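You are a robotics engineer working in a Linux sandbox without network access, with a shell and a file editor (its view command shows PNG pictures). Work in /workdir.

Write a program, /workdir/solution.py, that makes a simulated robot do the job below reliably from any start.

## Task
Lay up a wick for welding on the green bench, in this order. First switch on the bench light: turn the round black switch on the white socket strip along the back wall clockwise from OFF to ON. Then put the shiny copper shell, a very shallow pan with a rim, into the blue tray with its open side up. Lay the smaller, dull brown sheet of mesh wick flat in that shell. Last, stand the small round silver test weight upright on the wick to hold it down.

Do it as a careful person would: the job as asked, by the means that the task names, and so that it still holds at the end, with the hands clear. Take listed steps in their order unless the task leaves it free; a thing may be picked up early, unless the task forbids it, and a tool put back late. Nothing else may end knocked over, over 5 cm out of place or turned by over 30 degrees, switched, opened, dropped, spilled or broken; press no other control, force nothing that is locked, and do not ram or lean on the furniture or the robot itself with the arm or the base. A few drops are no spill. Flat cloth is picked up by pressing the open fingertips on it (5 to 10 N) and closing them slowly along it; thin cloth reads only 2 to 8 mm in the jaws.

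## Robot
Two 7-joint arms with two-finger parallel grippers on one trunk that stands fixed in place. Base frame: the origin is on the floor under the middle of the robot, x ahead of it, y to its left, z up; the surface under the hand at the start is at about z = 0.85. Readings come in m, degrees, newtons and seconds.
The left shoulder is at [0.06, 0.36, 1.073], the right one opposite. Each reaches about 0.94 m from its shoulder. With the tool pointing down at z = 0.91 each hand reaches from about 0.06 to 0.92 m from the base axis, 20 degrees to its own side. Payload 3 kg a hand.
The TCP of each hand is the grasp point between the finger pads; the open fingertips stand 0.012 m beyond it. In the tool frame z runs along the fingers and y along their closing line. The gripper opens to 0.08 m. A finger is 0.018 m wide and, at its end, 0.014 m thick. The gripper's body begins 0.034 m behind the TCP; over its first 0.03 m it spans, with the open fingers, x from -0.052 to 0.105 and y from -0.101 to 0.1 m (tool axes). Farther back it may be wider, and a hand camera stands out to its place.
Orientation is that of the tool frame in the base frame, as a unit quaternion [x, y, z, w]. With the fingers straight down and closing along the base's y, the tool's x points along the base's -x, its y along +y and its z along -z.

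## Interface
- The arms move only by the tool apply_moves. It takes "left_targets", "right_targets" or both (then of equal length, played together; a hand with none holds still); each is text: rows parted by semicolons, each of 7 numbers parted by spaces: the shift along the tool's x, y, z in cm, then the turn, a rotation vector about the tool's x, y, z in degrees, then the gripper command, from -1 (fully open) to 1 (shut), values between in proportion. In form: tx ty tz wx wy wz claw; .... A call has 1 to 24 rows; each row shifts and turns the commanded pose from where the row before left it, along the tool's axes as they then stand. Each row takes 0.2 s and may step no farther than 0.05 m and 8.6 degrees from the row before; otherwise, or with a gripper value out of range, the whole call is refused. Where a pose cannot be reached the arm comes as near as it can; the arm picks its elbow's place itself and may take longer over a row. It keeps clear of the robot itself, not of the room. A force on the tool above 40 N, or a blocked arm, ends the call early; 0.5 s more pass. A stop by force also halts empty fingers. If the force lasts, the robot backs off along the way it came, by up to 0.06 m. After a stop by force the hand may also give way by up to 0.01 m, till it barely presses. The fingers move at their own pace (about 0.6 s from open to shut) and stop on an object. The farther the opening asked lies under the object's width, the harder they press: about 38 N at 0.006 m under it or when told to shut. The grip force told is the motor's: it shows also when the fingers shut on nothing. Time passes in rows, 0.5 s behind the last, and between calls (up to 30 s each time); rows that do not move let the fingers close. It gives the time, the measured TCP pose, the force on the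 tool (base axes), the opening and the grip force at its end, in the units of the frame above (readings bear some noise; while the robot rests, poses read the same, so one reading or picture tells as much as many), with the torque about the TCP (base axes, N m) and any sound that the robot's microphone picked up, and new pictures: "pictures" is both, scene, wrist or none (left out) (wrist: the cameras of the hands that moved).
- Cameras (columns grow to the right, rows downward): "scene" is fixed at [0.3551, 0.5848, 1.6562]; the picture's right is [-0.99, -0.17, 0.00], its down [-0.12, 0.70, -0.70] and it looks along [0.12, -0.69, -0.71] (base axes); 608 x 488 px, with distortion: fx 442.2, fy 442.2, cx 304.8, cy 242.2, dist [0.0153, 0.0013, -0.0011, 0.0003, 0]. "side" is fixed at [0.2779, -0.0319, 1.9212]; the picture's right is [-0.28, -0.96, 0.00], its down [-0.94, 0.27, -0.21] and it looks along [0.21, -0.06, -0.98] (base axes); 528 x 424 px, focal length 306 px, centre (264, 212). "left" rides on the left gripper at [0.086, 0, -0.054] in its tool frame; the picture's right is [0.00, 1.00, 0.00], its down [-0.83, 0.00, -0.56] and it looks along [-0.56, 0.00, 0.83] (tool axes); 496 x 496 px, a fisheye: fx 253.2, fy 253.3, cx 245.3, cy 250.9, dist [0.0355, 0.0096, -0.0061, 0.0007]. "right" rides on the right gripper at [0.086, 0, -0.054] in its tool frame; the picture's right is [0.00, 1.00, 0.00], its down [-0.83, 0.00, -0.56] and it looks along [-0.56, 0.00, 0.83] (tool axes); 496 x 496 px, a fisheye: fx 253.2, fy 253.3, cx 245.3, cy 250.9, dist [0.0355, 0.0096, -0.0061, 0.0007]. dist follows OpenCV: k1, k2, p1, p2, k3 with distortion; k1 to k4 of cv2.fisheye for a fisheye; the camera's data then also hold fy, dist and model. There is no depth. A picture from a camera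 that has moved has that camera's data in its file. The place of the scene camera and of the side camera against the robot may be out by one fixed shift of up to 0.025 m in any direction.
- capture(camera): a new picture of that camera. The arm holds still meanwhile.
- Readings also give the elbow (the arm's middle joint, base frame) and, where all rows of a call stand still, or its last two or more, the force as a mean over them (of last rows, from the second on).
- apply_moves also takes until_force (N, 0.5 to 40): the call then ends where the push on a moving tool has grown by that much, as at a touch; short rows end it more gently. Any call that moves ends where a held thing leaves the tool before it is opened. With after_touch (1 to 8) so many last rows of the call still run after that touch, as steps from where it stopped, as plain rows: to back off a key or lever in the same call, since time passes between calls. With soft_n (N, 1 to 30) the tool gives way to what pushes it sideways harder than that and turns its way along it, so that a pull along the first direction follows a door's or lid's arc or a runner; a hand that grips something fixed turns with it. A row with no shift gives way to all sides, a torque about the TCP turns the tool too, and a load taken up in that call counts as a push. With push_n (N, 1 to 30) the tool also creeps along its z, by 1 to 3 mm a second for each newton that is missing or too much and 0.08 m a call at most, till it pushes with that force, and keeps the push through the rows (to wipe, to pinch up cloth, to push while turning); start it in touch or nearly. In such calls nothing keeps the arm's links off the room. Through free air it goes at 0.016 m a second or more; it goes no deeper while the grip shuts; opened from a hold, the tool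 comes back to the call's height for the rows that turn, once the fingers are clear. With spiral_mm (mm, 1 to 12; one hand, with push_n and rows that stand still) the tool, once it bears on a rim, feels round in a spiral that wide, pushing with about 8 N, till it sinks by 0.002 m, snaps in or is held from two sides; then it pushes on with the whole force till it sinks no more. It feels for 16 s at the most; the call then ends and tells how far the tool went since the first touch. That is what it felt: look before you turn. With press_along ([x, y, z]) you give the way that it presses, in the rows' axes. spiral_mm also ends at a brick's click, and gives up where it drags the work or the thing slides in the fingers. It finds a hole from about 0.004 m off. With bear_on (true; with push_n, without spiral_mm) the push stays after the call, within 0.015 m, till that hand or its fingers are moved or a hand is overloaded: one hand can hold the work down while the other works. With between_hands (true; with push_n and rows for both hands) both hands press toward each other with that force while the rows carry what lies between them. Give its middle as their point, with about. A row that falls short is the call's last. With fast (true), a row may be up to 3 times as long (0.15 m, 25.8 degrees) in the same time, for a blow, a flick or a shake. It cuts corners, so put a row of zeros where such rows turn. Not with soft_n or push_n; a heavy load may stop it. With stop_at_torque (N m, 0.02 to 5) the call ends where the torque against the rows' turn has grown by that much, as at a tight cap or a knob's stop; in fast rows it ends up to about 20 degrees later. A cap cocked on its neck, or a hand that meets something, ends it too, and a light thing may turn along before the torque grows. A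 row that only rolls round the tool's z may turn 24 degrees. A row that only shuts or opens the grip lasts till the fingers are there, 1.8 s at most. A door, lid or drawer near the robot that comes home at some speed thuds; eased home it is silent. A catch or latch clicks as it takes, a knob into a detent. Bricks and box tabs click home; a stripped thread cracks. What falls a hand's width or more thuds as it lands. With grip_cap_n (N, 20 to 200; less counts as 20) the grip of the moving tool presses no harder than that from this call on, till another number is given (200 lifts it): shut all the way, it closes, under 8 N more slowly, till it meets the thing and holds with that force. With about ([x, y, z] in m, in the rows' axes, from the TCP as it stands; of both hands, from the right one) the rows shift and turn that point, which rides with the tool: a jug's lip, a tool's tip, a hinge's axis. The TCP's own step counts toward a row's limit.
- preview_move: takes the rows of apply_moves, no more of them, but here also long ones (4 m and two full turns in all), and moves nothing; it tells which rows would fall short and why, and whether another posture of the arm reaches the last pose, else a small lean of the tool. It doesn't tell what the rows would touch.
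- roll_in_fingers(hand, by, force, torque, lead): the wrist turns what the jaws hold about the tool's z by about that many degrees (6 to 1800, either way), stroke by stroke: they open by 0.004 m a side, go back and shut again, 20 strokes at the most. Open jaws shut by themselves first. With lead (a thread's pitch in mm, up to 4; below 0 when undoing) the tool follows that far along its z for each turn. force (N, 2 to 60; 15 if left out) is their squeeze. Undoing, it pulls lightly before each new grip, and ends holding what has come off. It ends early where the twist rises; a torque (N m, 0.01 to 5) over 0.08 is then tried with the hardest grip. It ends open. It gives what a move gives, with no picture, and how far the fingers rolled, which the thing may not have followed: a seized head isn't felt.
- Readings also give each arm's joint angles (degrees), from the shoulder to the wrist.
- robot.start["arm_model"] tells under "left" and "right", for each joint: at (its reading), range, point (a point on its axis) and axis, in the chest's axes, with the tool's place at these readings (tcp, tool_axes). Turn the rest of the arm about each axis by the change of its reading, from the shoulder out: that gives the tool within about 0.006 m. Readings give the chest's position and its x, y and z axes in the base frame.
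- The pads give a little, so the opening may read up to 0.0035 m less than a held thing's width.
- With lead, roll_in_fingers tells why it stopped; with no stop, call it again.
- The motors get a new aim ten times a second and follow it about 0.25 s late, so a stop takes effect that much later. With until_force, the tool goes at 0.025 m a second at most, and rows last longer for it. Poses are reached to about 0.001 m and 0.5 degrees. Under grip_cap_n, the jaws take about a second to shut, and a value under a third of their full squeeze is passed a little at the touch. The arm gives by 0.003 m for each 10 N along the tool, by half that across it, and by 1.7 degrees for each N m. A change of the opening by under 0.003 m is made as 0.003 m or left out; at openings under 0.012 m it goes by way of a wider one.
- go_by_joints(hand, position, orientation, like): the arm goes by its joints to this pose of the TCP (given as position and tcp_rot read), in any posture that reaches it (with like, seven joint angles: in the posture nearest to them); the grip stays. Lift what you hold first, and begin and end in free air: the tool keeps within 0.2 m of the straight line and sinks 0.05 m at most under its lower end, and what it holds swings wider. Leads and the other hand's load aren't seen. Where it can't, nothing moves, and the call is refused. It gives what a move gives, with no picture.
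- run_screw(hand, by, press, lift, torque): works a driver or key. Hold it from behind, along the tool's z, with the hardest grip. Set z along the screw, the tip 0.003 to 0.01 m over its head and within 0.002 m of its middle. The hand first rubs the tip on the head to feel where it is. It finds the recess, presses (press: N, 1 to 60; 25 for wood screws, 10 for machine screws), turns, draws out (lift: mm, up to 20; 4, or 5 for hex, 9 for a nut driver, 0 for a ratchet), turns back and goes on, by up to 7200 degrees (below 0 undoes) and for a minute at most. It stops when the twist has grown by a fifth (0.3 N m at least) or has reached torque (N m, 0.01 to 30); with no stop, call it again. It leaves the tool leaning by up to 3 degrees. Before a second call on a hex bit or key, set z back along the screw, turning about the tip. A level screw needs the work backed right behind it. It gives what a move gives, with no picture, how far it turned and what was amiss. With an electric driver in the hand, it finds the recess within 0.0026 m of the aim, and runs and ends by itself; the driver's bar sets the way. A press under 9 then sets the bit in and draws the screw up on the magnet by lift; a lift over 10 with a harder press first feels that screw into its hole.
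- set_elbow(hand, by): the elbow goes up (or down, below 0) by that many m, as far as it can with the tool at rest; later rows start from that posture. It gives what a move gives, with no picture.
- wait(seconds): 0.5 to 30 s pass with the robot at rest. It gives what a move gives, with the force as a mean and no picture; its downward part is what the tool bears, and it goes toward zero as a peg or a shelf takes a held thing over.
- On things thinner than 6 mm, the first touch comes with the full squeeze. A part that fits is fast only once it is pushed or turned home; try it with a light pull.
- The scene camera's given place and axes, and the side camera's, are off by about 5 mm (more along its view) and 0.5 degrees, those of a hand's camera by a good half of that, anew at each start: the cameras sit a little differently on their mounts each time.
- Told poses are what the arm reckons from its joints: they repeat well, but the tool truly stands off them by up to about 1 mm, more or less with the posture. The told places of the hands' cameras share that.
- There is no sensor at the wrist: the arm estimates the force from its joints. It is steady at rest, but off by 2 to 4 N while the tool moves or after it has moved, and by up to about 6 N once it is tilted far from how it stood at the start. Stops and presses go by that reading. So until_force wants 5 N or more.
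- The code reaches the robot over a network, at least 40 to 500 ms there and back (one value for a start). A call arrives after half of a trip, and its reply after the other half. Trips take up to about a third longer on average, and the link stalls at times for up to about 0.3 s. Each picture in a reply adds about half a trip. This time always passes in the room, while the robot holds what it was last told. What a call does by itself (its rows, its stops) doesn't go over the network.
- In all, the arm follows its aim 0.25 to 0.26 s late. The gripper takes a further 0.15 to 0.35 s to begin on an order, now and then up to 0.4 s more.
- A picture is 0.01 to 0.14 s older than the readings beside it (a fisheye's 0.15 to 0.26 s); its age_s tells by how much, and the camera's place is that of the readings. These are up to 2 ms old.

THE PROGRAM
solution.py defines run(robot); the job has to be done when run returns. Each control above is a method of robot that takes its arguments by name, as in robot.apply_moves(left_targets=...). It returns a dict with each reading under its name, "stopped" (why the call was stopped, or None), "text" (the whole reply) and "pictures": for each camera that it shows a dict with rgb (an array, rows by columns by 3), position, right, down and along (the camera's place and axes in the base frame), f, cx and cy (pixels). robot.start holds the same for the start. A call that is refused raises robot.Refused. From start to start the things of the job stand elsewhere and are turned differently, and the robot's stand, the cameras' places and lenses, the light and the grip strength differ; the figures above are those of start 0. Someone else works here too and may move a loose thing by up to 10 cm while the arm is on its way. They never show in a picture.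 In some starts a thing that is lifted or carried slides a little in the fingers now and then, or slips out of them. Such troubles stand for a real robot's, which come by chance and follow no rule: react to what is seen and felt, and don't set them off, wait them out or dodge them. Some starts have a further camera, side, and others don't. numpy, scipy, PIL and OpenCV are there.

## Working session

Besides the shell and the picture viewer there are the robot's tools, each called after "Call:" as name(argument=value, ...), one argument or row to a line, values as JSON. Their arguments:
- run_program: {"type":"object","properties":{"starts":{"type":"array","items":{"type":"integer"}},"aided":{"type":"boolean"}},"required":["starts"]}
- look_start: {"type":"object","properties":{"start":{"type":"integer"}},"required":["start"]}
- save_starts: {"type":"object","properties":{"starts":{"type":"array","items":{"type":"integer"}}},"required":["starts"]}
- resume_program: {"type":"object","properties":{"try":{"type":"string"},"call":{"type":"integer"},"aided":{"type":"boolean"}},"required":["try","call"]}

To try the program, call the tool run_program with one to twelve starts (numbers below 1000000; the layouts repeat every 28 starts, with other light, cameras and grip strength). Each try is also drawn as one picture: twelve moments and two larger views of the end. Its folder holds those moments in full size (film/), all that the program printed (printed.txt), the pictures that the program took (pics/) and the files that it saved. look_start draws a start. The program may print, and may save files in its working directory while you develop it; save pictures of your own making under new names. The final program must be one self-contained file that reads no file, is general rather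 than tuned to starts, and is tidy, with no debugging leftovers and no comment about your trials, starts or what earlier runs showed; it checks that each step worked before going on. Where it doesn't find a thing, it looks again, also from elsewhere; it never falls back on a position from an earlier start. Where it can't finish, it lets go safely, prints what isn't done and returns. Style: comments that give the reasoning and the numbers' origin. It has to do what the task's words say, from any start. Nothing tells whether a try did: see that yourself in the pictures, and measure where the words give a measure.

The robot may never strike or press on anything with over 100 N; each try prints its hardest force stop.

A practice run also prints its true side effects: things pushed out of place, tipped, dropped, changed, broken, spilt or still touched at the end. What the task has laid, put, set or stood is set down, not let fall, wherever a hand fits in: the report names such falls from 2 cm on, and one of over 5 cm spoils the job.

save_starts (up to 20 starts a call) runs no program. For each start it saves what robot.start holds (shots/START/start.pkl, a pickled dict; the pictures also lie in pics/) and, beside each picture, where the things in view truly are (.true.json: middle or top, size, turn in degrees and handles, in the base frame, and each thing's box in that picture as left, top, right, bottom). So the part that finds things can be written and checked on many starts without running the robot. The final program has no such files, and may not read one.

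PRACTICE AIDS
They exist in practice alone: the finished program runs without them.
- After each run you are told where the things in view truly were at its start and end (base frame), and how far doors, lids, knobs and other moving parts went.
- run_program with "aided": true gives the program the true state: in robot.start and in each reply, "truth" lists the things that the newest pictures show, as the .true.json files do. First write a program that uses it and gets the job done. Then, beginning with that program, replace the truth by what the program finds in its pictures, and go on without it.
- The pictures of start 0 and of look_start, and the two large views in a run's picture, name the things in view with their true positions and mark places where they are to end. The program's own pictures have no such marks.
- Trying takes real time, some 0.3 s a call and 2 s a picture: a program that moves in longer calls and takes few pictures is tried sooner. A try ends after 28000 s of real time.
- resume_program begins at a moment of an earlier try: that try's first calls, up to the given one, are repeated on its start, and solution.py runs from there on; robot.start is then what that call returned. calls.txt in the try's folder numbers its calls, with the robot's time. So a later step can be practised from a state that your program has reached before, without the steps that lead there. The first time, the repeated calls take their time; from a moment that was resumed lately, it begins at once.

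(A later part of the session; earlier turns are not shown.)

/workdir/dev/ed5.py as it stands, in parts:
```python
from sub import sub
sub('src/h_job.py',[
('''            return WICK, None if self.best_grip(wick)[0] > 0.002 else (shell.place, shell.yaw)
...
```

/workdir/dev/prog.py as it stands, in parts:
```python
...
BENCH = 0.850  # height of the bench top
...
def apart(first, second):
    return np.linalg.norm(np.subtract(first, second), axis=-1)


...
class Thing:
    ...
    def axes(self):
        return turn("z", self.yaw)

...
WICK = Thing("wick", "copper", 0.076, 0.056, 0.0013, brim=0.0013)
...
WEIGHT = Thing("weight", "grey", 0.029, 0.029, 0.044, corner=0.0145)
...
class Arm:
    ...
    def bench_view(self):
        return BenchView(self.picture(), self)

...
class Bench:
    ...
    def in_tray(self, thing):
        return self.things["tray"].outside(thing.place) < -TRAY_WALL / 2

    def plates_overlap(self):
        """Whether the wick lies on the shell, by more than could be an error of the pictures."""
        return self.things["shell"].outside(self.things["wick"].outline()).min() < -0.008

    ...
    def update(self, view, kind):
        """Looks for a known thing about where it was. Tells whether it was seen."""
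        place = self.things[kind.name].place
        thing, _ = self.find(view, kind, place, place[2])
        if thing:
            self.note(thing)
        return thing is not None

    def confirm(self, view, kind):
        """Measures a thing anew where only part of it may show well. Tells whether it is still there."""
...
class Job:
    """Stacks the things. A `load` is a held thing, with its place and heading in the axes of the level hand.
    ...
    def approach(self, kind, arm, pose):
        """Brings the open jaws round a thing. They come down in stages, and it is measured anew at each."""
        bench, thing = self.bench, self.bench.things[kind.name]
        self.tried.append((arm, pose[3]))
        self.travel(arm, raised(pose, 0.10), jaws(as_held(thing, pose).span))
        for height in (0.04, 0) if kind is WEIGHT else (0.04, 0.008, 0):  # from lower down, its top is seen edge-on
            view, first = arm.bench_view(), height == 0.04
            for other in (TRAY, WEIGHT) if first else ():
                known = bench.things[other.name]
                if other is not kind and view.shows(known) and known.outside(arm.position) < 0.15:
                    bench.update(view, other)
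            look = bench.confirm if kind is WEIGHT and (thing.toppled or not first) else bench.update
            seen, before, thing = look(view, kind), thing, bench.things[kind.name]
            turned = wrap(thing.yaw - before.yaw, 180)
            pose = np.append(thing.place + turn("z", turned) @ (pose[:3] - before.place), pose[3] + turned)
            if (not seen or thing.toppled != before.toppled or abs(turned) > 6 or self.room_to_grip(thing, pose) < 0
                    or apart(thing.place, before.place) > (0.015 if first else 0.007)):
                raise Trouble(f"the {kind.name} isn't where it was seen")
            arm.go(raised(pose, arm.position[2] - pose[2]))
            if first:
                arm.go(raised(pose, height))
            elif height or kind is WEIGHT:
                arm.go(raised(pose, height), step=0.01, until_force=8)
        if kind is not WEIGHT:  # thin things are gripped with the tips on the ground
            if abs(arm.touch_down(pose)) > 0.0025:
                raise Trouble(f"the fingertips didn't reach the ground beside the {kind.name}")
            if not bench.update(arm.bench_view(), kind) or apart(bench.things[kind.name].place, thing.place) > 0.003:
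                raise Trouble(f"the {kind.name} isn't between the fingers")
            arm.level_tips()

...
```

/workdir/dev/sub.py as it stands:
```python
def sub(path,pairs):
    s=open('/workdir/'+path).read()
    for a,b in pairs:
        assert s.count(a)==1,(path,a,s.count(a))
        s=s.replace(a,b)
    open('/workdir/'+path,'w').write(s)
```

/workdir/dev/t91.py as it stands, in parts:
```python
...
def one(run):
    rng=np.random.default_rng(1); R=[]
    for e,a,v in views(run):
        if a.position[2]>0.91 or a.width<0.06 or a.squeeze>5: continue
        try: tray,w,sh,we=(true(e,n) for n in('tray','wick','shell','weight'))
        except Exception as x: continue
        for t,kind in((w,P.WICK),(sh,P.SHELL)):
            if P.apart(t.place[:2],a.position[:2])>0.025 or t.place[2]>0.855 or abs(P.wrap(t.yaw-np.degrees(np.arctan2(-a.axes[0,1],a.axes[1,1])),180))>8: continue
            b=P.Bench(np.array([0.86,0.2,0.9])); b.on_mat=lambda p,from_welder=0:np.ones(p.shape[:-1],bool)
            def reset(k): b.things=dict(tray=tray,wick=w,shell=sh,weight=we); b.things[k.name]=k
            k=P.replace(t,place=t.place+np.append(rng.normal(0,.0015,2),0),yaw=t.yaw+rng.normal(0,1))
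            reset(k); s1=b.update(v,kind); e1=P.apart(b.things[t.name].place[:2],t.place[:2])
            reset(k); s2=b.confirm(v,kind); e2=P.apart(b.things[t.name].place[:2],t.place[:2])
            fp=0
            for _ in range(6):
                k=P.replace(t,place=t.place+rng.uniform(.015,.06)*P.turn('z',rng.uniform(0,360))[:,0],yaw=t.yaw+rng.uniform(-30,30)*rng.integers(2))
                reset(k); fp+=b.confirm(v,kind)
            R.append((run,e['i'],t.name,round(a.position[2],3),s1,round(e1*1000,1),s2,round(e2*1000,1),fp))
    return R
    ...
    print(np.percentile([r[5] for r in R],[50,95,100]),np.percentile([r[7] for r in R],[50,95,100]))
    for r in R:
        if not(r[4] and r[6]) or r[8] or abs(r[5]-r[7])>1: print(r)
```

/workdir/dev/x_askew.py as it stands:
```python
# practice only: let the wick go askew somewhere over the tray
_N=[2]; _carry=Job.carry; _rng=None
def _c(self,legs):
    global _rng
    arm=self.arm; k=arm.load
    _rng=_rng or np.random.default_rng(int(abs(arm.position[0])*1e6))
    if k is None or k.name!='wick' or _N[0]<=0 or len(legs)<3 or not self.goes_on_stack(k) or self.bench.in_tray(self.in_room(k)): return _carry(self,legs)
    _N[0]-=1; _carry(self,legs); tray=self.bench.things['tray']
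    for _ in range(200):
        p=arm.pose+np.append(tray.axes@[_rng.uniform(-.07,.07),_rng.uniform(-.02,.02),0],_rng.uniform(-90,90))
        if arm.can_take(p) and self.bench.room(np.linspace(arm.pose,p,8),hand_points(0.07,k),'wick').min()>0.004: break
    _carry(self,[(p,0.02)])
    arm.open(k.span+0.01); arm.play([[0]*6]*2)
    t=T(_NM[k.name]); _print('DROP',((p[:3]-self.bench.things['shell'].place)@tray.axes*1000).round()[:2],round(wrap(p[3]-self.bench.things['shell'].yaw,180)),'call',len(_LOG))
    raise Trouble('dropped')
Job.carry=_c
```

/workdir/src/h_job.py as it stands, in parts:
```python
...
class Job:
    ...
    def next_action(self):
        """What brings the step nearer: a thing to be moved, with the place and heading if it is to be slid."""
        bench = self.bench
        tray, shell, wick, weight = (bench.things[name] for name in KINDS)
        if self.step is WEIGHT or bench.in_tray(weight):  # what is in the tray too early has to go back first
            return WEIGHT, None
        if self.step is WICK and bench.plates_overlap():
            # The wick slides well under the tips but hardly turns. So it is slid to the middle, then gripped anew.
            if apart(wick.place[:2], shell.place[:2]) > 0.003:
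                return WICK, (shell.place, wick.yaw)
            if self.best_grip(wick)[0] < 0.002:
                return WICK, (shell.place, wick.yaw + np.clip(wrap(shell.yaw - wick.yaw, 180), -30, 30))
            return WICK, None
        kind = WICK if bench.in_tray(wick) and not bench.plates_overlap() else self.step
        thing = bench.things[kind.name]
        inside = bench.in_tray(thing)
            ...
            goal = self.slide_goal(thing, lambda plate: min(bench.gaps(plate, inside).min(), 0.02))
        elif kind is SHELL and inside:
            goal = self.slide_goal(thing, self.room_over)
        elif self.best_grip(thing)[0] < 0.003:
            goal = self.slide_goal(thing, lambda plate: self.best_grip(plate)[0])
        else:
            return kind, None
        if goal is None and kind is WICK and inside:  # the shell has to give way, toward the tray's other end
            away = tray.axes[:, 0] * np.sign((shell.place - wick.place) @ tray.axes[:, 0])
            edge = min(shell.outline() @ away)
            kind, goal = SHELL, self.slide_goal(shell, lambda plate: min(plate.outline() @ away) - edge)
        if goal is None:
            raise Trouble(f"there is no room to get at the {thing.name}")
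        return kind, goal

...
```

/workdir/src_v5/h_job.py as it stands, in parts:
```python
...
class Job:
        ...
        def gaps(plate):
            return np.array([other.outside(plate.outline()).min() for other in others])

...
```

```bash
cd /workdir/dev; sed -i 's/reset(k); fp+=b.confirm(v,kind)/reset(k); c=b.confirm(v,kind); fp+=c\n                if c: print("FP",P.fit_outline(v,k,0.006)[1],((k.place-t.place)@t.axes*1000).round()[:2],round(k.yaw-t.yaw))/; s/^    for r in R:/    for r in R[:0]:/' t91.py; OMP_NUM_THREADS=1 python t91.py 2>&1 | tail -30
```

```text
FP [0.35 0.   0.15 0.15] [21. -8.] -29
FP [0.3  0.   0.2  0.15] [42. 26.] 0
FP [0.3  0.   0.   0.45] [42. 27.] 7
FP [0.5 0.  0.7 0.6] [35. -1.] 0
FP [0.4  0.1  0.   0.35] [ -8. -28.] -22
FP [0.1  0.35 0.   0.5 ] [ -3. -49.] 0
FP [0.05 0.3  0.   0.3 ] [ -9. -37.] 15
FP [1.   0.   0.85 0.85] [-17.   3.] 4
28 377 update miss 78 confirm miss 6 fp 8
[ 1.   3.  10.6] [0.8 2.  5. ]
```

```bash
cd /workdir/dev; cp -r ../src ../src_v8; cat > ed7.py <<'E'
from sub import sub
sub('src/h_job.py',[
("""            look = bench.confirm if kind is WEIGHT and (thing.toppled or not first) else bench.update
""","""            look = bench.update if first and not thing.toppled else bench.confirm  # low down, the tray may hide a side
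"""),
("apart(thing.place, before.place) > (0.015 if first else 0.007)):","apart(thing.place, before.place) > 0.015):"),
("if not bench.update(arm.bench_view(), kind) or apart(","if not bench.confirm(arm.bench_view(), kind) or apart("),
])
E
python ed7.py; cd ..; sh dev/build.sh "src/z_dbg.py dev/x_askew.py"; awk 'length>120' dev/prog.py
```

```text
(no output)
```

Call:
run_program(
  starts=[8419,8400],
  aided=true,
)

```text
start 8419: the program ran to its end; ended at 296 s after 158 calls; force stops 1, the hardest at 40 N; side effects: none; picture: runs/046_start8419/film.png
truly, at the start (base frame, m): wick bench light switch middle [0.929, -0.07, 1.05], turned to 0.0 degrees (shut 0.0, open 90.0); clean shell middle [0.439, -0.323, 0.852], turned 14.0 degrees; wick tray top [0.505, 0.052, 0.854], turned -122.0 degrees; mesh wick middle [0.321, 0.04, 0.851], turned 14.0 degrees; test weight middle [0.298, 0.17, 0.872], turned -73.0 degrees; spot welder power switch middle [0.548, -0.27, 0.91], turned to 0.0 degrees (shut 0.0, open 90.0); spot welder ram middle [0.635, -0.5, 1.049], slid to -0.0 (shut 0.0, open 0.04); spot welder lever middle [0.674, -0.551, 1.172], turned to -0.0 degrees (shut 0.0, open 75.0); wick tray middle [0.505, 0.052, 0.864], turned -122.0 degrees; mesh roll middle [0.76, 0.07, 1.6], turned -91.0 degrees; powder can middle [0.764, -0.249, 1.574], turned -88.0 degrees; mesh roll middle [0.76, -0.034, 1.6], turned -90.0 degrees; mesh roll middle [0.76, -0.141, 1.6], turned -87.0 degrees
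truly, at the end (base frame, m): wick bench light switch middle [0.929, -0.07, 1.05], turned to 90.0 degrees (shut 0.0, open 90.0); clean shell middle [0.505, 0.055, 0.856], turned -32.0 degrees; wick tray top [0.505, 0.052, 0.854], turned -122.0 degrees; mesh wick middle [0.505, 0.056, 0.858], turned -32.0 degrees; test weight middle [0.506, 0.056, 0.881], turned -75.0 degrees; wick tray middle [0.505, 0.052, 0.864], turned -122.0 degrees; contact thermometer middle [0.375, 0.714, 0.862], turned 70.0 degrees; spot welder power switch middle [0.548, -0.27, 0.91], turned to 0.0 degrees (shut 0.0, open 90.0)
truly, parts that move: wick bench light switch turns from 0 (shut) to 90 (open) degrees: 0 at the start, 0 to 90 on the way, 90 at the end; spot welder power switch turns from 0 (shut) to 90 (open) degrees: 0 at the start, 0 to 0 on the way, 0 at the end; spot welder ram slides from 0 (shut) to 40 (open) mm: -0 at the start, -0 to -0 on the way, -0 at the end; spot welder lever turns from 0 (shut) to 75 (open) degrees: -0 at the start, -0 to -0 on the way, -0 at the end; wick bench shells drawer slides from 0 (shut) to 384 (open) mm: 0 at the start, 0 to 0 on the way, 0 at the end; wick bench powder drawer slides from 0 (shut) to 384 (open) mm: 0 at the start, 0 to 0 on the way, 0 at the end
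DROP [-14.   6.] 7 call 103
With the wick: dropped
END wick [-0.5  0.8  2. ] yaw 0 tilt 0 | weight [ 0.8  0.5 23. ] tilt 0 | shell [-3. -2. -8.] 0
Done: the light switched on, the shell in the tray, the wick in the shell, the weight upright on the wick

start 8400: the program ran to its end; ended at 1006 s after 512 calls; force stops 0; side effects: wick tray was pushed out of place; picture: runs/046_start8400/film.png
truly, at the start (base frame, m): wick bench light switch middle [0.929, -0.02, 1.05], turned to 0.0 degrees (shut 0.0, open 90.0); clean shell middle [0.401, -0.214, 0.852], turned 152.0 degrees; wick tray top [0.47, 0.019, 0.854], turned -115.0 degrees; mesh wick middle [0.272, 0.112, 0.851], turned 159.0 degrees; test weight middle [0.303, 0.026, 0.872], turned -126.0 degrees; spot welder ram middle [0.635, -0.45, 1.049], slid to -0.0 (shut 0.0, open 0.04); spot welder lever middle [0.674, -0.501, 1.172], turned to -0.0 degrees (shut 0.0, open 75.0); spot welder power switch middle [0.548, -0.22, 0.91], turned to 0.0 degrees (shut 0.0, open 90.0); wick tray middle [0.47, 0.019, 0.864], turned -115.0 degrees; powder can middle [0.764, -0.199, 1.574], turned -88.0 degrees
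truly, at the end (base frame, m): wick bench light switch middle [0.929, -0.02, 1.05], turned to 90.0 degrees (shut 0.0, open 90.0); clean shell middle [0.453, -0.12, 0.856], turned 149.0 degrees; wick tray top [0.465, -0.055, 0.854], turned -112.0 degrees; mesh wick middle [0.453, -0.116, 0.858], turned -130.0 degrees; test weight middle [0.303, 0.026, 0.872], turned -126.0 degrees; spot welder power switch middle [0.548, -0.22, 0.91], turned to 0.0 degrees (shut 0.0, open 90.0); wick tray middle [0.465, -0.055, 0.864], turned -112.0 degrees; spot welder ram middle [0.635, -0.45, 1.049], slid to -0.0 (shut 0.0, open 0.04); spot welder lever middle [0.674, -0.501, 1.172], turned to -0.0 degrees (shut 0.0, open 75.0); hand brush middle [0.29, -0.811, 0.889], turned 90.0 degrees; powder spoon middle [0.39, -0.73, 0.857], turned -10.0 degrees
truly, parts that move: wick bench light switch turns from 0 (shut) to 90 (open) degrees: 0 at the start, 0 to 90 on the way, 90 at the end; spot welder ram slides from 0 (shut) to 40 (open) mm: -0 at the start, -0 to -0 on the way, -0 at the end; spot welder lever turns from 0 (shut) to 75 (open) degrees: -0 at the start, -0 to -0 on the way, -0 at the end; spot welder power switch turns from 0 (shut) to 90 (open) degrees: 0 at the start, 0 to 0 on the way, 0 at the end; wick bench shells drawer slides from 0 (shut) to 384 (open) mm: 0 at the start, 0 to 0 on the way, 0 at the end
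With the shell: the shell isn't where it was seen
With the shell: a move of the left arm was refused: it found no way there; nothing moved
DROP [57. 17.] 82 call 85
With the wick: dropped
With the wick: the fingertips didn't come down on the shell
With the wick: the fingertips didn't come down on the shell
With the wick: the fingertips didn't come down on the shell
END wick [ 2.1 -3.4  2. ] yaw 81 tilt 0 | weight [201.7 -44.5  14. ] tilt 0 | shell [65. 13. -8.] 0
Giving up: too many tries have gone wrong
Not done: the wick in the shell, the weight upright on the wick
```

```bash
cd /workdir; grep -n "#####\|With the\|update_on_shell\|confirm tray" runs/046_start8400/trace.txt | cut -c1-150 | sed -n 1,90p
```

```text
44:     next_action ##### step shell: shell None
56:>> With the shell: the shell isn't where it was seen
62:     confirm tray True err [-1.2  2.7] z0.0 y0.2 tilt0 
65:     next_action ##### step shell: shell None
67:>> With the shell: a move of the left arm was refused: it found no way there; nothing moved
73:     confirm tray False err [-1.2  2.7] z0.0 y0.2 tilt0 
78:     next_action ##### step shell: shell None
104:     confirm tray True err [0.2 1.9] z0.0 y-0.5 tilt0 
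113:     confirm tray True err [-0.9  2.2] z0.0 y-0.7 tilt0 
116:     next_action ##### step wick: wick None
143:>> With the wick: dropped
149:     confirm tray True err [-1.9  1.4] z0.0 y-0.7 tilt0 
154:     next_action ##### step wick: wick (array([0.4718, 0.0229, 0.854 ]), np.float64(56.79695822142944))
169:     confirm tray True err [-1.4  1.6] z0.0 y-0.7 tilt0 
176:     next_action ##### step wick: wick None
180:>> With the wick: the fingertips didn't come down on the shell
186:     confirm tray True err [-1.4  1.6] z0.0 y-0.7 tilt0 
193:     next_action ##### step wick: wick None
200:>> With the wick: the fingertips didn't come down on the shell
206:     confirm tray True err [0.1 0.6] z0.0 y0.2 tilt0 
213:     next_action ##### step wick: wick None
220:>> With the wick: the fingertips didn't come down on the shell
226:     confirm tray True err [-0.2  1.7] z0.0 y0.0 tilt0 
233:     next_action ##### step wick: wick (array([0.4718, 0.0229, 0.854 ]), np.float64(53.0534176025281))
250:     confirm tray True err [-1.1  1.1] z0.0 y-0.1 tilt0 
257:     next_action ##### step wick: wick (array([ 0.4563, -0.031 ,  0.854 ]), np.float64(52.53735546482287))
272:     confirm tray True err [-0.9  1. ] z0.0 y-0.3 tilt0 
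279:     update_on_shell True [  5.  -13.7   3.5] err [-1.3  2.1] z0.5 y0.8 tilt0 
280:     next_action ##### step wick: wick (array([ 0.4542, -0.043 ,  0.854 ]), np.float64(233.8481171217885))
294:     confirm tray True err [-0.9  0.4] z0.0 y-0.1 tilt0 
299:     update_on_shell True [ 0.4 -2.   3.5] err [-1.7  1.6] z0.5 y-0.6 tilt0 
301:     next_action ##### step wick: wick (array([ 0.4535, -0.0443,  0.854 ]), np.float64(202.44556775190821))
315:     confirm tray True err [-0.8  1.7] z0.0 y-0.1 tilt0 
320:     update_on_shell True [ 2.3 -4.5  3.5] err [-0.2  2.2] z0.5 y1.7 tilt0 
322:     next_action ##### step wick: wick (array([ 0.4542, -0.0438,  0.854 ]), np.float64(225.67163862753623))
336:     confirm tray True err [-0.5  2. ] z0.0 y-0.1 tilt0 
341:     update_on_shell True [ 2.1 -2.4  3.5] err [-0.   2.1] z0.5 y1.6 tilt0 
343:     next_action ##### step wick: wick (array([ 0.4554, -0.0441,  0.854 ]), np.float64(225.59553007815066))
357:     confirm tray True err [-0.8  1.4] z0.0 y0.1 tilt0 
362:     update_on_shell True [ 2.3 -1.4  3.5] err [-0.3  1.5] z0.5 y0.5 tilt0 
364:     next_action ##### step wick: wick (array([ 0.4558, -0.045 ,  0.854 ]), np.float64(195.5351822776255))
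381:     confirm tray True err [-0.4  1.4] z0.0 y-0.1 tilt0 
386:     update_on_shell True [ 1.5 -5.2  3.5] err [-0.3  2.4] z0.5 y1.3 tilt0 
388:     next_action ##### step wick: wick (array([ 0.4551, -0.0468,  0.854 ]), np.float64(218.32642451957093))
402:     confirm tray True err [-0.2  1.5] z0.0 y-0.0 tilt0 
407:     update_on_shell True [ 3.6 -3.6  3.5] err [-0.7  1.7] z0.5 y-0.5 tilt0 
409:     next_action ##### step wick: wick (array([ 0.4543, -0.0494,  0.854 ]), np.float64(220.45673467414295))
423:     confirm tray True err [-1.   1.4] z0.0 y0.3 tilt0 
428:     update_on_shell True [ 3.6 -3.6  3.5] err [-0.3  1.9] z0.5 y-0.1 tilt0 
430:     next_action ##### step wick: wick (array([ 0.4548, -0.0522,  0.854 ]), np.float64(220.87481096562317))
444:     confirm tray True err [-0.8  1.4] z0.0 y0.5 tilt0 
449:     update_on_shell True [ 3.5 -2.8  3.5] err [0.  1.9] z0.5 y0.9 tilt0 
451:     next_action ##### step wick: wick (array([ 0.4554, -0.0533,  0.854 ]), np.float64(224.92161657553905))
465:     confirm tray True err [-0.5  1.5] z0.0 y0.7 tilt0 
470:     update_on_shell True [ 3.8 -1.3  3.5] err [-0.9  2. ] z0.5 y-0.8 tilt0 
472:     next_action ##### step wick: wick (array([ 0.4565, -0.0542,  0.854 ]), np.float64(224.2139129606238))
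486:     confirm tray True err [-0.3  2.2] z0.0 y0.8 tilt0 
491:     update_on_shell True [ 2.3 -1.4  3.5] err [-0.3  1.7] z0.5 y0.2 tilt0 
493:     next_action ##### step wick: wick (array([ 0.4568, -0.0548,  0.854 ]), np.float64(196.23652754089423))
513:     confirm tray True err [-0.5  2. ] z0.0 y0.8 tilt0 
518:     update_on_shell True [ 1.9 -5.   3.5] err [0.1 2.3] z0.5 y0.9 tilt0 
520:     next_action ##### step wick: wick (array([ 0.456 , -0.0559,  0.854 ]), np.float64(216.8531722168578))
534:     confirm tray True err [-1.   1.7] z0.0 y-0.1 tilt0 
539:     update_on_shell True [ 1.5 -4.8  3.5] err [0.1 1.8] z0.5 y1.0 tilt0 
541:     next_action ##### step wick: wick (array([ 0.4557, -0.059 ,  0.854 ]), np.float64(216.95191831142594))
555:     confirm tray True err [-0.7  1.9] z0.0 y0.0 tilt0 
560:     update_on_shell True [ 1.5 -4.8  3.5] err [-0.4  2. ] z0.5 y0.9 tilt0 
562:     next_action ##### step wick: wick (array([ 0.4552, -0.0618,  0.854 ]), np.float64(216.92836535962513))
576:     confirm tray True err [-0.5  1.3] z0.0 y0.0 tilt0 
581:     update_on_shell True [ 1.6 -4.3  3.5] err [-0.5  1.4] z0.5 y0.7 tilt0 
583:     next_action ##### step wick: wick (array([ 0.4544, -0.0651,  0.854 ]), np.float64(216.7411948895083))
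597:     confirm tray True err [-1.   1.3] z0.0 y-0.1 tilt0 
602:     update_on_shell True [ 1.6 -4.3  3.5] err [-0.3  2.3] z0.5 y0.8 tilt0 
604:     next_action ##### step wick: wick (array([ 0.4537, -0.0682,  0.854 ]), np.float64(216.82074952515362))
618:     confirm tray True err [-0.2  1.2] z0.0 y0.1 tilt0 
623:     update_on_shell True [ 1.7 -5.4  3.5] err [-0.4  2.5] z0.5 y1.0 tilt0 
625:     next_action ##### step wick: wick (array([ 0.4532, -0.071 ,  0.854 ]), np.float64(218.00573456049344))
639:     confirm tray True err [-0.5  2.1] z0.0 y0.1 tilt0 
644:     update_on_shell True [ 2.7 -4.6  3.5] err [0.2 2.2] z0.5 y0.8 tilt0 
646:     next_action ##### step wick: wick (array([ 0.4531, -0.0731,  0.854 ]), np.float64(219.77077383231835))
660:     confirm tray True err [-0.1  1.2] z0.0 y0.1 tilt0 
665:     update_on_shell True [ 2.7 -4.6  3.5] err [-0.5  1.7] z0.5 y0.9 tilt0 
667:     next_action ##### step wick: wick (array([ 0.4524, -0.0767,  0.854 ]), np.float64(219.94838889871764))
681:     confirm tray True err [0.  1.9] z0.0 y0.3 tilt0 
686:     update_on_shell True [ 2.9 -4.5  3.5] err [-0.1  2.1] z0.5 y0.9 tilt0 
688:     next_action ##### step wick: wick (array([ 0.4529, -0.0792,  0.854 ]), np.float64(221.85342516154373))
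702:     confirm tray True err [-0.4  1.3] z0.0 y0.4 tilt0 
707:     update_on_shell True [ 2.9 -4.5  3.5] err [-0.5  2.5] z0.5 y1.0 tilt0 
709:     next_action ##### step wick: wick (array([ 0.4526, -0.0818,  0.854 ]), np.float64(222.02792328495747))
723:     confirm tray True err [-0.2  1.1] z0.0 y0.5 tilt0 
```

View /workdir/runs/046_start8400/film.png

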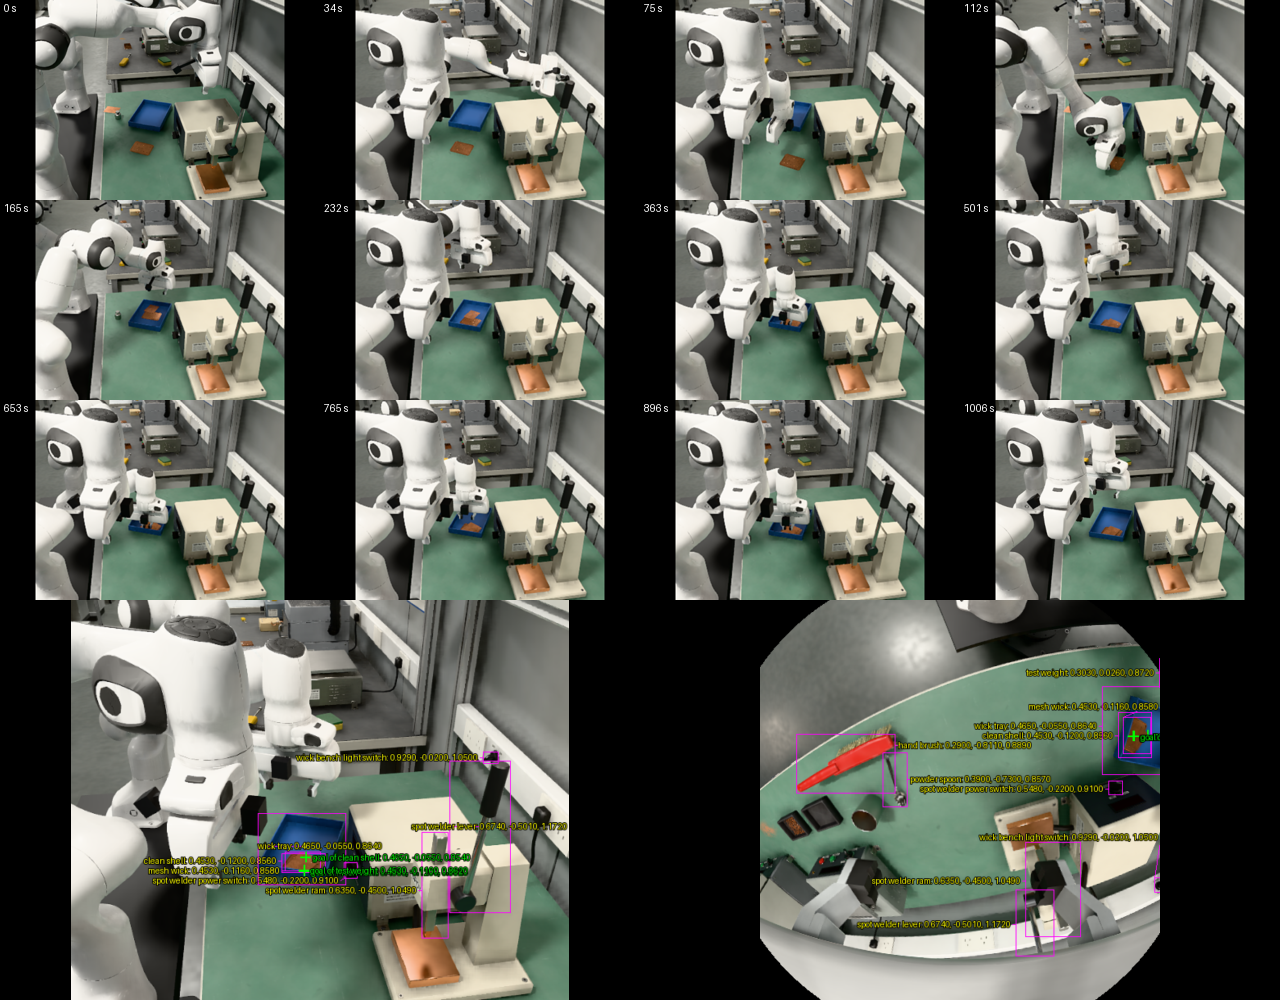

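```bash
cd /workdir; sed -n 143,280p runs/046_start8400/trace.txt | cut -c1-170 | grep -v "go_by\|^   *fit tray"; cat dev/t48.py
```

```text
>> With the wick: dropped
  [86] 161 apply r [0.4805 0.0813 0.9217] F[-1 -2  0] w0.0660 q[ 37  21  10 114  -5  46  -7]
  [87] 162 apply r [0.4802 0.0814 0.9345] F[ 0 -3  2] w0.0660 q[ 37  20  10 113  -5  47  -8]
  [88] 164 apply r [0.5133 0.1317 0.9355] F[-1 -2  1] w0.0800 q[41 29  8 98 -5 53 -7]
  [89] 165 apply r [0.5133 0.1317 0.9357] F[-1 -2  1] w0.0800 q[41 29  8 98 -5 53 -7]
     confirm tray True err [-1.9  1.4] z0.0 y-0.7 tilt0 
        fit shell [0.6  0.35 0.   0.4 ] err [-0.2  1.9] z0.0 y1.1 tilt0 
     confirm shell True err [-0.2  1.9] z0.0 y1.1 tilt0 
        fit wick [1.   0.   1.   0.65] err [-2.   0.2] z0.0 y-1.2 tilt3 
      find wick 0.73 [0.479  0.0822 0.854 ] 56.8 err [-2.   0.2] z0.0 y-1.2 tilt3 
     next_action ##### step wick: wick (array([0.4718, 0.0229, 0.854 ]), np.float64(56.79695822142944))
  [90] 168 apply r [0.4788 0.0819 0.9344] F[-1 -2  1] w0.0320 q[ 39  20   8 114  -4  47  -8]
  [91] 170 apply r [0.4795 0.0823 0.9017] F[-1  0  1] w0.0160 q[ 39  23   8 114  -5  44  -7]
  [92] 171 apply r [0.4795 0.0823 0.902 ] F[-1  0  1] w0.0160 q[ 39  23   8 114  -5  44  -7]
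        fit wick [0.5  0.   0.95 0.65] err [-2.4 -0.6] z0.0 y-1.6 tilt3 
      find wick 0.52
  [93] 175 apply r [0.4793 0.0828 0.8701] F[ 2 -1  1] w0.0160 q[ 39  26   8 114  -5  40  -7] stopped in row 16 (right hand): the force on the tool changed by as much as w
  [94] 177 apply r [0.4793 0.0828 0.8701] F[ 1 -1  0] w0.0160 q[ 39  26   8 114  -5  40  -7] stopped in row 5 (right hand): the force on the tool changed by as much as wa
  [95] 178 apply r [0.4793 0.0828 0.8701] F[ 1 -2  0] w0.0160 q[ 39  26   8 114  -5  40  -7]
  [96] 182 apply r [0.4719 0.0228 0.8703] F[0 1 4] w0.0160 q[ 35  20   8 125  -4  35 -12]
  [97] 184 apply r [0.4713 0.0221 0.8894] F[0 1 0] w0.0160 q[ 35  18   8 125  -4  38 -12]
  [98] 185 apply r [0.4715 0.022  0.9343] F[-1 -2  1] w0.0160 q[ 34  13   9 124  -2  44 -13]
  [99] 187 apply r [0.5048 0.0739 0.9358] F[-2 -2  1] w0.0800 q[ 36  22   9 110  -5  49 -10]
  [100] 188 apply r [0.5047 0.0739 0.9357] F[-2 -2  2] w0.0800 q[ 36  22   9 110  -5  49 -10]
     confirm tray True err [-1.4  1.6] z0.0 y-0.7 tilt0 
        fit shell [0. 0. 0. 0.] err [11.8 51.9] z0.0 y11.1 tilt0 
     confirm shell False err [11.8 51.9] z0.0 y11.1 tilt0 
        fit shell [0.55 0.4  0.   0.  ] err [ 5.7 10.2] z0.0 y-0.2 tilt0 
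      find shell 0.49
        fit wick [1.   0.   1.   0.65] err [-2.2 -1. ] z3.5 y-0.8 tilt3 
      find wick 0.71 [0.4728 0.024  0.8575] 52.2 err [-2.2 -1. ] z3.5 y-0.8 tilt3 
     next_action ##### step wick: wick None
  [101] 190 apply r [0.472  0.0243 0.9346] F[-1 -1  1] w0.0660 q[ 35  13   8 124  -3  43  -7]
  [102] 192 apply r [0.4732 0.0235 0.9048] F[0 0 1] w0.0660 q[ 35  16   8 124  -4  40  -7]
  [103] 196 apply r [0.4728 0.024  0.8659] F[-1  0  4] w0.0660 q[ 35  21   8 124  -5  35  -6]
>> With the wick: the fingertips didn't come down on the shell
  [104] 198 apply r [0.4733 0.024  0.885 ] F[-1 -2  1] w0.0660 q[ 34  18   8 124  -4  38  -6]
  [105] 199 apply r [0.4729 0.0236 0.934 ] F[-1 -1  0] w0.0660 q[ 34  13   9 123  -2  44  -7]
  [106] 201 apply r [0.5096 0.0727 0.936 ] F[ 0 -1  0] w0.0800 q[ 36  22   9 110  -5  49  -5]
  [107] 202 apply r [0.5096 0.0724 0.9358] F[0 0 0] w0.0800 q[ 36  22   9 110  -5  48  -5]
     confirm tray True err [-1.4  1.6] z0.0 y-0.7 tilt0 
        fit shell [0. 0. 0. 0.] err [11.8 51.9] z0.0 y11.1 tilt0 
     confirm shell False err [11.8 51.9] z0.0 y11.1 tilt0 
        fit shell [0.85 0.   0.9  0.  ] err [14.5 44.9] z0.0 y86.9 tilt0 
      find shell 0.47
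        fit wick [1.   0.   1.   0.65] err [-2.2 -0.8] z3.5 y-0.7 tilt3 
      find wick 0.70 [0.4728 0.0242 0.8575] 52.3 err [-2.2 -0.8] z3.5 y-0.7 tilt3 
     next_action ##### step wick: wick None
  [108] 204 apply r [0.5094 0.0723 1.0999] F[-1 -1  1] w0.0800 q[34 12 10 98 -2 69 -6]
  [111] 212 apply l [0.4725 0.0237 0.9354] F[ 1 -2  0] w0.0658 q[ 22   9  17 130  -4  42  94]
  [112] 214 apply l [0.4729 0.0246 0.9042] F[0 0 2] w0.0658 q[ 23  12  16 131  -6  37  95]
  [113] 219 apply l [0.4732 0.0241 0.8663] F[-1  1  4] w0.0658 q[ 26  17  12 131  -7  33  96]
>> With the wick: the fingertips didn't come down on the shell
  [114] 221 apply l [0.4726 0.0242 0.8856] F[-1 -1  1] w0.0658 q[ 26  14  13 131  -6  35  96]
  [115] 222 apply l [0.4734 0.0243 0.9348] F[ 0 -2  0] w0.0658 q[ 26   8  14 130  -3  41  94]
  [116] 223 apply l [0.5094 0.0717 0.9342] F[1 0 2] w0.0798 q[ 22   9  11 130  -2  42  86]
  [117] 224 apply l [0.5095 0.0716 0.9344] F[1 0 2] w0.0798 q[ 22   9  11 130  -2  42  87]
     confirm tray True err [0.1 0.6] z0.0 y0.2 tilt0 
        fit shell [0. 0. 0. 0.] err [11.8 51.9] z0.0 y11.1 tilt0 
     confirm shell False err [11.8 51.9] z0.0 y11.1 tilt0 
        fit shell [0.75 1.   0.05 0.4 ] err [0.6 0.2] z0.0 y-0.3 tilt0 
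      find shell 0.57
        fit wick [1.   0.   1.   0.65] err [-1.5 -1.9] z3.5 y0.1 tilt3 
      find wick 0.71 [0.4735 0.0231 0.8575] 53.1 err [-1.5 -1.9] z3.5 y0.1 tilt3 
     next_action ##### step wick: wick None
  [118] 227 apply l [0.5099 0.0719 1.1001] F[1 0 0] w0.0798 q[ 21  -4  11 118   1  66  84]
  [121] 235 apply l [0.473  0.0232 0.9354] F[0 0 1] w0.0655 q[ 48   8  -9 130   2  42 -89]
  [122] 236 apply l [0.4732 0.0234 0.9046] F[0 0 2] w0.0655 q[ 51  12 -11 131   4  38 -90]
  [123] 241 apply l [0.4736 0.0227 0.8665] F[0 0 3] w0.0655 q[ 50  17 -10 131   6  33 -92]
>> With the wick: the fingertips didn't come down on the shell
  [124] 243 apply l [0.4732 0.0231 0.8848] F[1 0 0] w0.0655 q[ 50  14 -10 130   5  36 -91]
  [125] 244 apply l [0.4728 0.0232 0.9349] F[1 0 1] w0.0655 q[ 50   9 -10 130   2  42 -90]
  [126] 246 apply l [ 0.4379 -0.0249  0.9359] F[0 0 1] w0.0795 q[ 53   9  -7 129   2  42 -83]
  [127] 247 apply l [ 0.4381 -0.0248  0.936 ] F[0 0 1] w0.0795 q[ 53   9  -7 129   2  42 -83]
     confirm tray True err [-0.2  1.7] z0.0 y0.0 tilt0 
        fit shell [0. 0. 0. 0.] err [11.8 51.9] z0.0 y11.1 tilt0 
     confirm shell False err [11.8 51.9] z0.0 y11.1 tilt0 
        fit shell [0.   1.   0.6  0.35] err [-0.   1.6] z0.0 y0.8 tilt0 
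      find shell 0.56
        fit wick [1.   0.   1.   0.75] err [-0.2  1.6] z3.5 y0.1 tilt3 
      find wick 0.74 [0.4748 0.0266 0.8575] 53.1 err [-0.2  1.6] z3.5 y0.1 tilt3 
     next_action ##### step wick: wick (array([0.4718, 0.0229, 0.854 ]), np.float64(53.0534176025281))
  [128] 250 apply l [ 0.4372 -0.0251  1.1001] F[0 0 0] w0.0795 q[ 51  -3  -6 118   0  65 -81]
  [131] 255 apply l [0.4743 0.0267 0.9354] F[ 1 -1  0] w0.0165 q[ 26   8  13 130  -3  42 -41]
  [132] 257 apply l [0.4753 0.0262 0.9051] F[0 0 1] w0.0165 q[ 26  12  12 131  -4  38 -40]
  [133] 258 apply l [0.4753 0.0262 0.9054] F[0 0 1] w0.0165 q[ 26  12  12 131  -4  38 -40]
        fit wick [1.   0.   1.   0.65] err [-0.3  2.6] z3.5 y0.7 tilt3 
      find wick 0.71 [0.4747 0.0276 0.8575] 53.7 err [-0.3  2.6] z3.5 y0.7 tilt3 
  [134] 262 apply l [0.4756 0.0266 0.871 ] F[ 1 -1  1] w0.0165 q[ 27  16  12 131  -6  33 -39] stopped in row 18 (left hand): the force on the tool changed by as much as w
  [135] 263 apply l [0.4757 0.0266 0.871 ] F[ 1 -1  1] w0.0165 q[ 27  16  12 131  -6  33 -39]
  [136] 265 apply l [0.4722 0.0227 0.8708] F[1 3 4] w0.0163 q[ 27  16  12 131  -6  33 -39]
  [137] 267 apply l [0.4718 0.0231 0.8891] F[1 1 2] w0.0165 q[ 27  14  12 131  -5  35 -39]
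  [138] 268 apply l [0.4716 0.0234 0.9351] F[1 0 1] w0.0165 q[ 26   8  13 130  -3  42 -41]
  [139] 270 apply l [ 0.4805 -0.037   0.9348] F[0 0 1] w0.0800 q[ 29  16  14 120  -5  45 -35]
  [140] 271 apply l [ 0.4806 -0.037   0.9348] F[0 0 1] w0.0800 q[ 29  16  14 120  -5  45 -35]
     confirm tray True err [-1.1  1.1] z0.0 y-0.1 tilt0 
        fit shell [0.  0.  0.  0.7] err [16.2 57.8] z0.0 y-1.0 tilt0 
     confirm shell False err [14.8 55.9] z0.0 y11.1 tilt0 
        fit shell [0.   1.   0.9  0.35] err [-0.7  2. ] z0.0 y1.4 tilt0 
      find shell 0.66 [ 0.4563 -0.031   0.854 ] 146.4 err [-0.7  2. ] z0.0 y1.4 tilt0 
        fit wick [1.   0.   1.   0.65] err [-1.4  2. ] z0.0 y-0.5 tilt4 
      find wick 0.70 [0.4706 0.023  0.854 ] 52.5 err [-1.4  2. ] z0.0 y-0.5 tilt4 
     next_action ##### step wick: wick (array([ 0.4563, -0.031 ,  0.854 ]), np.float64(52.53735546482287))
  [141] 274 apply l [0.4707 0.0226 0.9352] F[0 0 1] w0.0400 q[ 26   8  14 130  -3  41 -41]
  [142] 276 apply l [0.4703 0.0231 0.9024] F[-1 -1  1] w0.0160 q[ 26  12  14 131  -4  38 -40]
  [143] 276 apply l [0.4703 0.0231 0.9026] F[-1 -1  1] w0.0160 q[ 26  12  14 131  -4  38 -40]
        fit wick [1.  0.  1.  0.6] err [-0.2  1.7] z0.0 y0.5 tilt4 
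      find wick 0.71 [0.4718 0.0227 0.854 ] 53.5 err [-0.2  1.7] z0.0 y0.5 tilt4 
  [144] 280 apply l [0.4705 0.0231 0.8712] F[0 1 1] w0.0160 q[ 26  16  13 131  -6  34 -39] stopped in row 13 (left hand): the force on the tool changed by as much as was 
  [145] 282 apply l [0.4706 0.0231 0.8712] F[-1  1  2] w0.0160 q[ 26  16  13 131  -6  34 -39] stopped in row 5 (left hand): the force on the tool changed by as much as wa
  [146] 283 apply l [0.4706 0.0231 0.8712] F[-1  1  2] w0.0160 q[ 26  16  13 131  -6  33 -39]
  [147] 287 apply l [ 0.4568 -0.0305  0.8711] F[1 1 5] w0.0160 q[ 30  20  14 126  -8  36 -32]
  [148] 288 apply l [ 0.4563 -0.031   0.8899] F[ 1 -1  1] w0.0160 q[ 30  17  14 126  -7  37 -33]
  [149] 290 apply l [ 0.4558 -0.0308  0.9349] F[1 0 0] w0.0160 q[ 29  12  16 125  -5  43 -34]
  [150] 292 apply l [ 0.4797 -0.0863  0.935 ] F[0 1 0] w0.0800 q[ 34  21  14 112  -6  48 -17]
  [151] 293 apply l [ 0.4797 -0.0863  0.935 ] F[0 1 0] w0.0800 q[ 34  21  14 112  -6  48 -17]
     confirm tray True err [-0.9  1. ] z0.0 y-0.3 tilt0 
        fit shell [0.7  0.65 0.   0.7 ] err [ 9. 16.] z0.0 y-1.4 tilt0 
     confirm shell False err [ 1.3 14. ] z0.0 y0.4 tilt0 
        fit shell [1.   1.   0.65 0.2 ] err [-0.8  2. ] z0.0 y-0.2 tilt0 
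      find shell 0.71 [ 0.4542 -0.043   0.854 ] 145.8 err [-0.8  2. ] z0.0 y-0.2 tilt0 
        fit wick [0.  1.  0.  0.9] err [ 10.8 -17.1] z0.5 y3.0 tilt0 
      find wick 0.48
     update_on_shell True [  5.  -13.7   3.5] err [-1.3  2.1] z0.5 y0.8 tilt0 
     next_action ##### step wick: wick (array([ 0.4542, -0.043 ,  0.854 ]), np.float64(233.8481171217885))
from off import *
ims=[]
for spec in sys.argv[1:]:
    run,idx=spec.split(':'); idx=[int(i) for i in idx.split(',')]
    for e,a,v in views('../runs/'+run,idx):
        im=np.uint8(v.rgb).copy(); cv2.putText(im,f"{run} {e['i']}",(3,14),0,0.5,(255,255,0),1); ims.append(im)
        b=a.position+P.plan_grid((-0.008,-0.004),(0.008,0.004),0.002,P.TIP)@a.axes.T
        if a.width<0.02: print(run,e['i'],np.nanmean(v.sample(v.maps['copper'],b)),np.nanmean(v.sample(v.red,b)),v.sample(v.rgb,b).mean((0,1)),np.nanmean(v.sample(v.maps['blue'],b)))
mont(ims,4,'m.png',float(0.9))
```

```bash
cd /workdir/dev; cat > ed8.py <<'E'
from sub import sub
sub('src/h_job.py',[
("""        if self.step is WICK and bench.plates_overlap():
""","""        away = tray.axes[:, 0] * np.sign((shell.place - wick.place) @ tray.axes[:, 0])
        if self.step is WICK and bench.plates_overlap():
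            if bench.gaps(replace(wick, place=shell.place), True)[0] < 0:  # the wall is in its way, so it has to come off
                return WICK, (tray.place - 0.05 * tray.axes[:, 0] * np.sign((shell.place - tray.place) @ tray.axes[:, 0]), wick.yaw)
"""),
])
E
grep -n "away" ../src/h_job.py
```

```text
426:        """Lays the toppled weight a hand's width away, or as near to that as it can be stood up."""
538:            away = tray.axes[:, 0] * np.sign((shell.place - wick.place) @ tray.axes[:, 0])
539:            edge = min(shell.outline() @ away)
540:            kind, goal = SHELL, self.slide_goal(shell, lambda plate: min(plate.outline() @ away) - edge)
```

```bash
cd /workdir/dev; cat > ed8.py <<'E'
from sub import sub
sub('src/h_job.py',[
("""        if self.step is WICK and bench.plates_overlap():
""","""        if self.step is WICK and bench.plates_overlap():
            if bench.gaps(replace(wick, place=shell.place), True)[0] < 0:  # the tray's wall bars it, so it comes off
                free_end = -0.05 * np.sign((shell.place - tray.place) @ tray.axes[:, 0])
                return WICK, (tray.place + free_end * tray.axes[:, 0], wick.yaw)
"""),
])
E
python ed8.py; cd ..; sh dev/build.sh "src/z_dbg.py dev/x_askew.py"; awk 'length>120' dev/prog.py
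```

```text
(no output)
```

Call:
run_program(
  starts=[8400],
  aided=true,
)

```text
start 8400: the program ran to its end; ended at 285 s after 149 calls; force stops 0; side effects: none; picture: runs/047_start8400/film.png
truly, at the start (base frame, m): wick bench light switch middle [0.929, -0.02, 1.05], turned to 0.0 degrees (shut 0.0, open 90.0); clean shell middle [0.401, -0.214, 0.852], turned 152.0 degrees; wick tray top [0.47, 0.019, 0.854], turned -115.0 degrees; mesh wick middle [0.272, 0.112, 0.851], turned 159.0 degrees; test weight middle [0.303, 0.026, 0.872], turned -126.0 degrees; spot welder ram middle [0.635, -0.45, 1.049], slid to -0.0 (shut 0.0, open 0.04); spot welder lever middle [0.674, -0.501, 1.172], turned to -0.0 degrees (shut 0.0, open 75.0); spot welder power switch middle [0.548, -0.22, 0.91], turned to 0.0 degrees (shut 0.0, open 90.0); wick tray middle [0.47, 0.019, 0.864], turned -115.0 degrees; powder can middle [0.764, -0.199, 1.574], turned -88.0 degrees
truly, at the end (base frame, m): wick bench light switch middle [0.929, -0.02, 1.05], turned to 90.0 degrees (shut 0.0, open 90.0); clean shell middle [0.471, 0.019, 0.856], turned 155.0 degrees; wick tray top [0.47, 0.019, 0.854], turned -115.0 degrees; mesh wick middle [0.47, 0.02, 0.858], turned 154.0 degrees; test weight middle [0.472, 0.018, 0.881], turned -121.0 degrees; wick tray middle [0.47, 0.019, 0.864], turned -115.0 degrees; spot welder power switch middle [0.548, -0.22, 0.91], turned to 0.0 degrees (shut 0.0, open 90.0); spot welder lever middle [0.674, -0.501, 1.172], turned to -0.0 degrees (shut 0.0, open 75.0); spot welder ram middle [0.635, -0.45, 1.049], slid to -0.0 (shut 0.0, open 0.04); hand brush middle [0.29, -0.811, 0.889], turned 90.0 degrees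; powder spoon middle [0.39, -0.73, 0.857], turned -10.0 degrees
truly, parts that move: wick bench light switch turns from 0 (shut) to 90 (open) degrees: 0 at the start, 0 to 90 on the way, 90 at the end; spot welder ram slides from 0 (shut) to 40 (open) mm: -0 at the start, -0 to -0 on the way, -0 at the end; spot welder lever turns from 0 (shut) to 75 (open) degrees: -0 at the start, -0 to -0 on the way, -0 at the end; spot welder power switch turns from 0 (shut) to 90 (open) degrees: 0 at the start, 0 to 0 on the way, 0 at the end; wick bench shells drawer slides from 0 (shut) to 384 (open) mm: 0 at the start, 0 to 0 on the way, 0 at the end
DROP [ 35. -18.] 71 call 83
With the wick: dropped
END wick [ 1.3 -0.5  2. ] yaw -1 tilt 0 | weight [-2.7  1.  23. ] tilt 0 | shell [-0.  1. -8.] 0
Done: the light switched on, the shell in the tray, the wick in the shell, the weight upright on the wick
```

```bash
cd /workdir; cat > dev/x_home.py <<'E'
# practice only: a resumed try doesn't know where the wick came from
_ns=Job.next_step
def _n(self):
    if self.bench.in_tray(self.homes['wick']): self.homes['wick']=replace(WICK,place=np.array([0.272,0.112,BENCH]),yaw=159.)
    return _ns(self)
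Job.next_step=_n
E
sh dev/build.sh "src/z_dbg.py dev/x_home.py"; sed -n 150,154p runs/046_start8400/calls.txt | cut -c1-120; sed -n 60,90p src/f_switch.py
```

```text
150 291.6 s apply_moves
151 292.6 s apply_moves
152 297.3 s apply_moves
153 299.1 s apply_moves
154 300.1 s apply_moves
        stand_off(0.07, 0.06, 0)


def switch_on(arms):
    """Finds the light switch and turns it on. Gives its foot on the strip."""
    views = []
    for x, y, z in ((0.55, 0.17, 1.25), (0.60, 0.24, 1.20), (0.48, 0.14, 1.30)):  # both cameras face the wall
        for arm in arms:
            arm.jump([x, -arm.sign * y, z], stance(arm.sign * 12, 50), [20, -10, 10, 120, 0, 35, 20])
            views.append(arm.view())
        for foot in find_knobs(views)[:2]:
            # The left arm keeps farther from the welder, so it does the work wherever it reaches.
            # Its fingertips stop short of the foot, so that may be 0.028 beyond the arm's reach of 0.94.
            arm, other = arms if apart(foot, arms[0].shoulder) < 0.968 else arms[::-1]
            other.park()
            try:
                for _ in range(3):
                    foot, slant = measure_knob(arm, foot)
                    if slant < ON_SLANT:
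                        turn_knob(arm, foot, slant)
                        _, slant = inspect_knob(arm, foot, [-0.17, 0, 0])
                    if slant > ON_SLANT:
                        return foot
            except Trouble as trouble:
                print("At the switch:", trouble)
            finally:
                arm.open()
                arm.jump([0.55, -arm.sign * 0.2, 1.25], stance(0, 70), [20, -10, 10, 120, 0, 55, 20])
    raise Trouble("the light switch could not be turned on")
```

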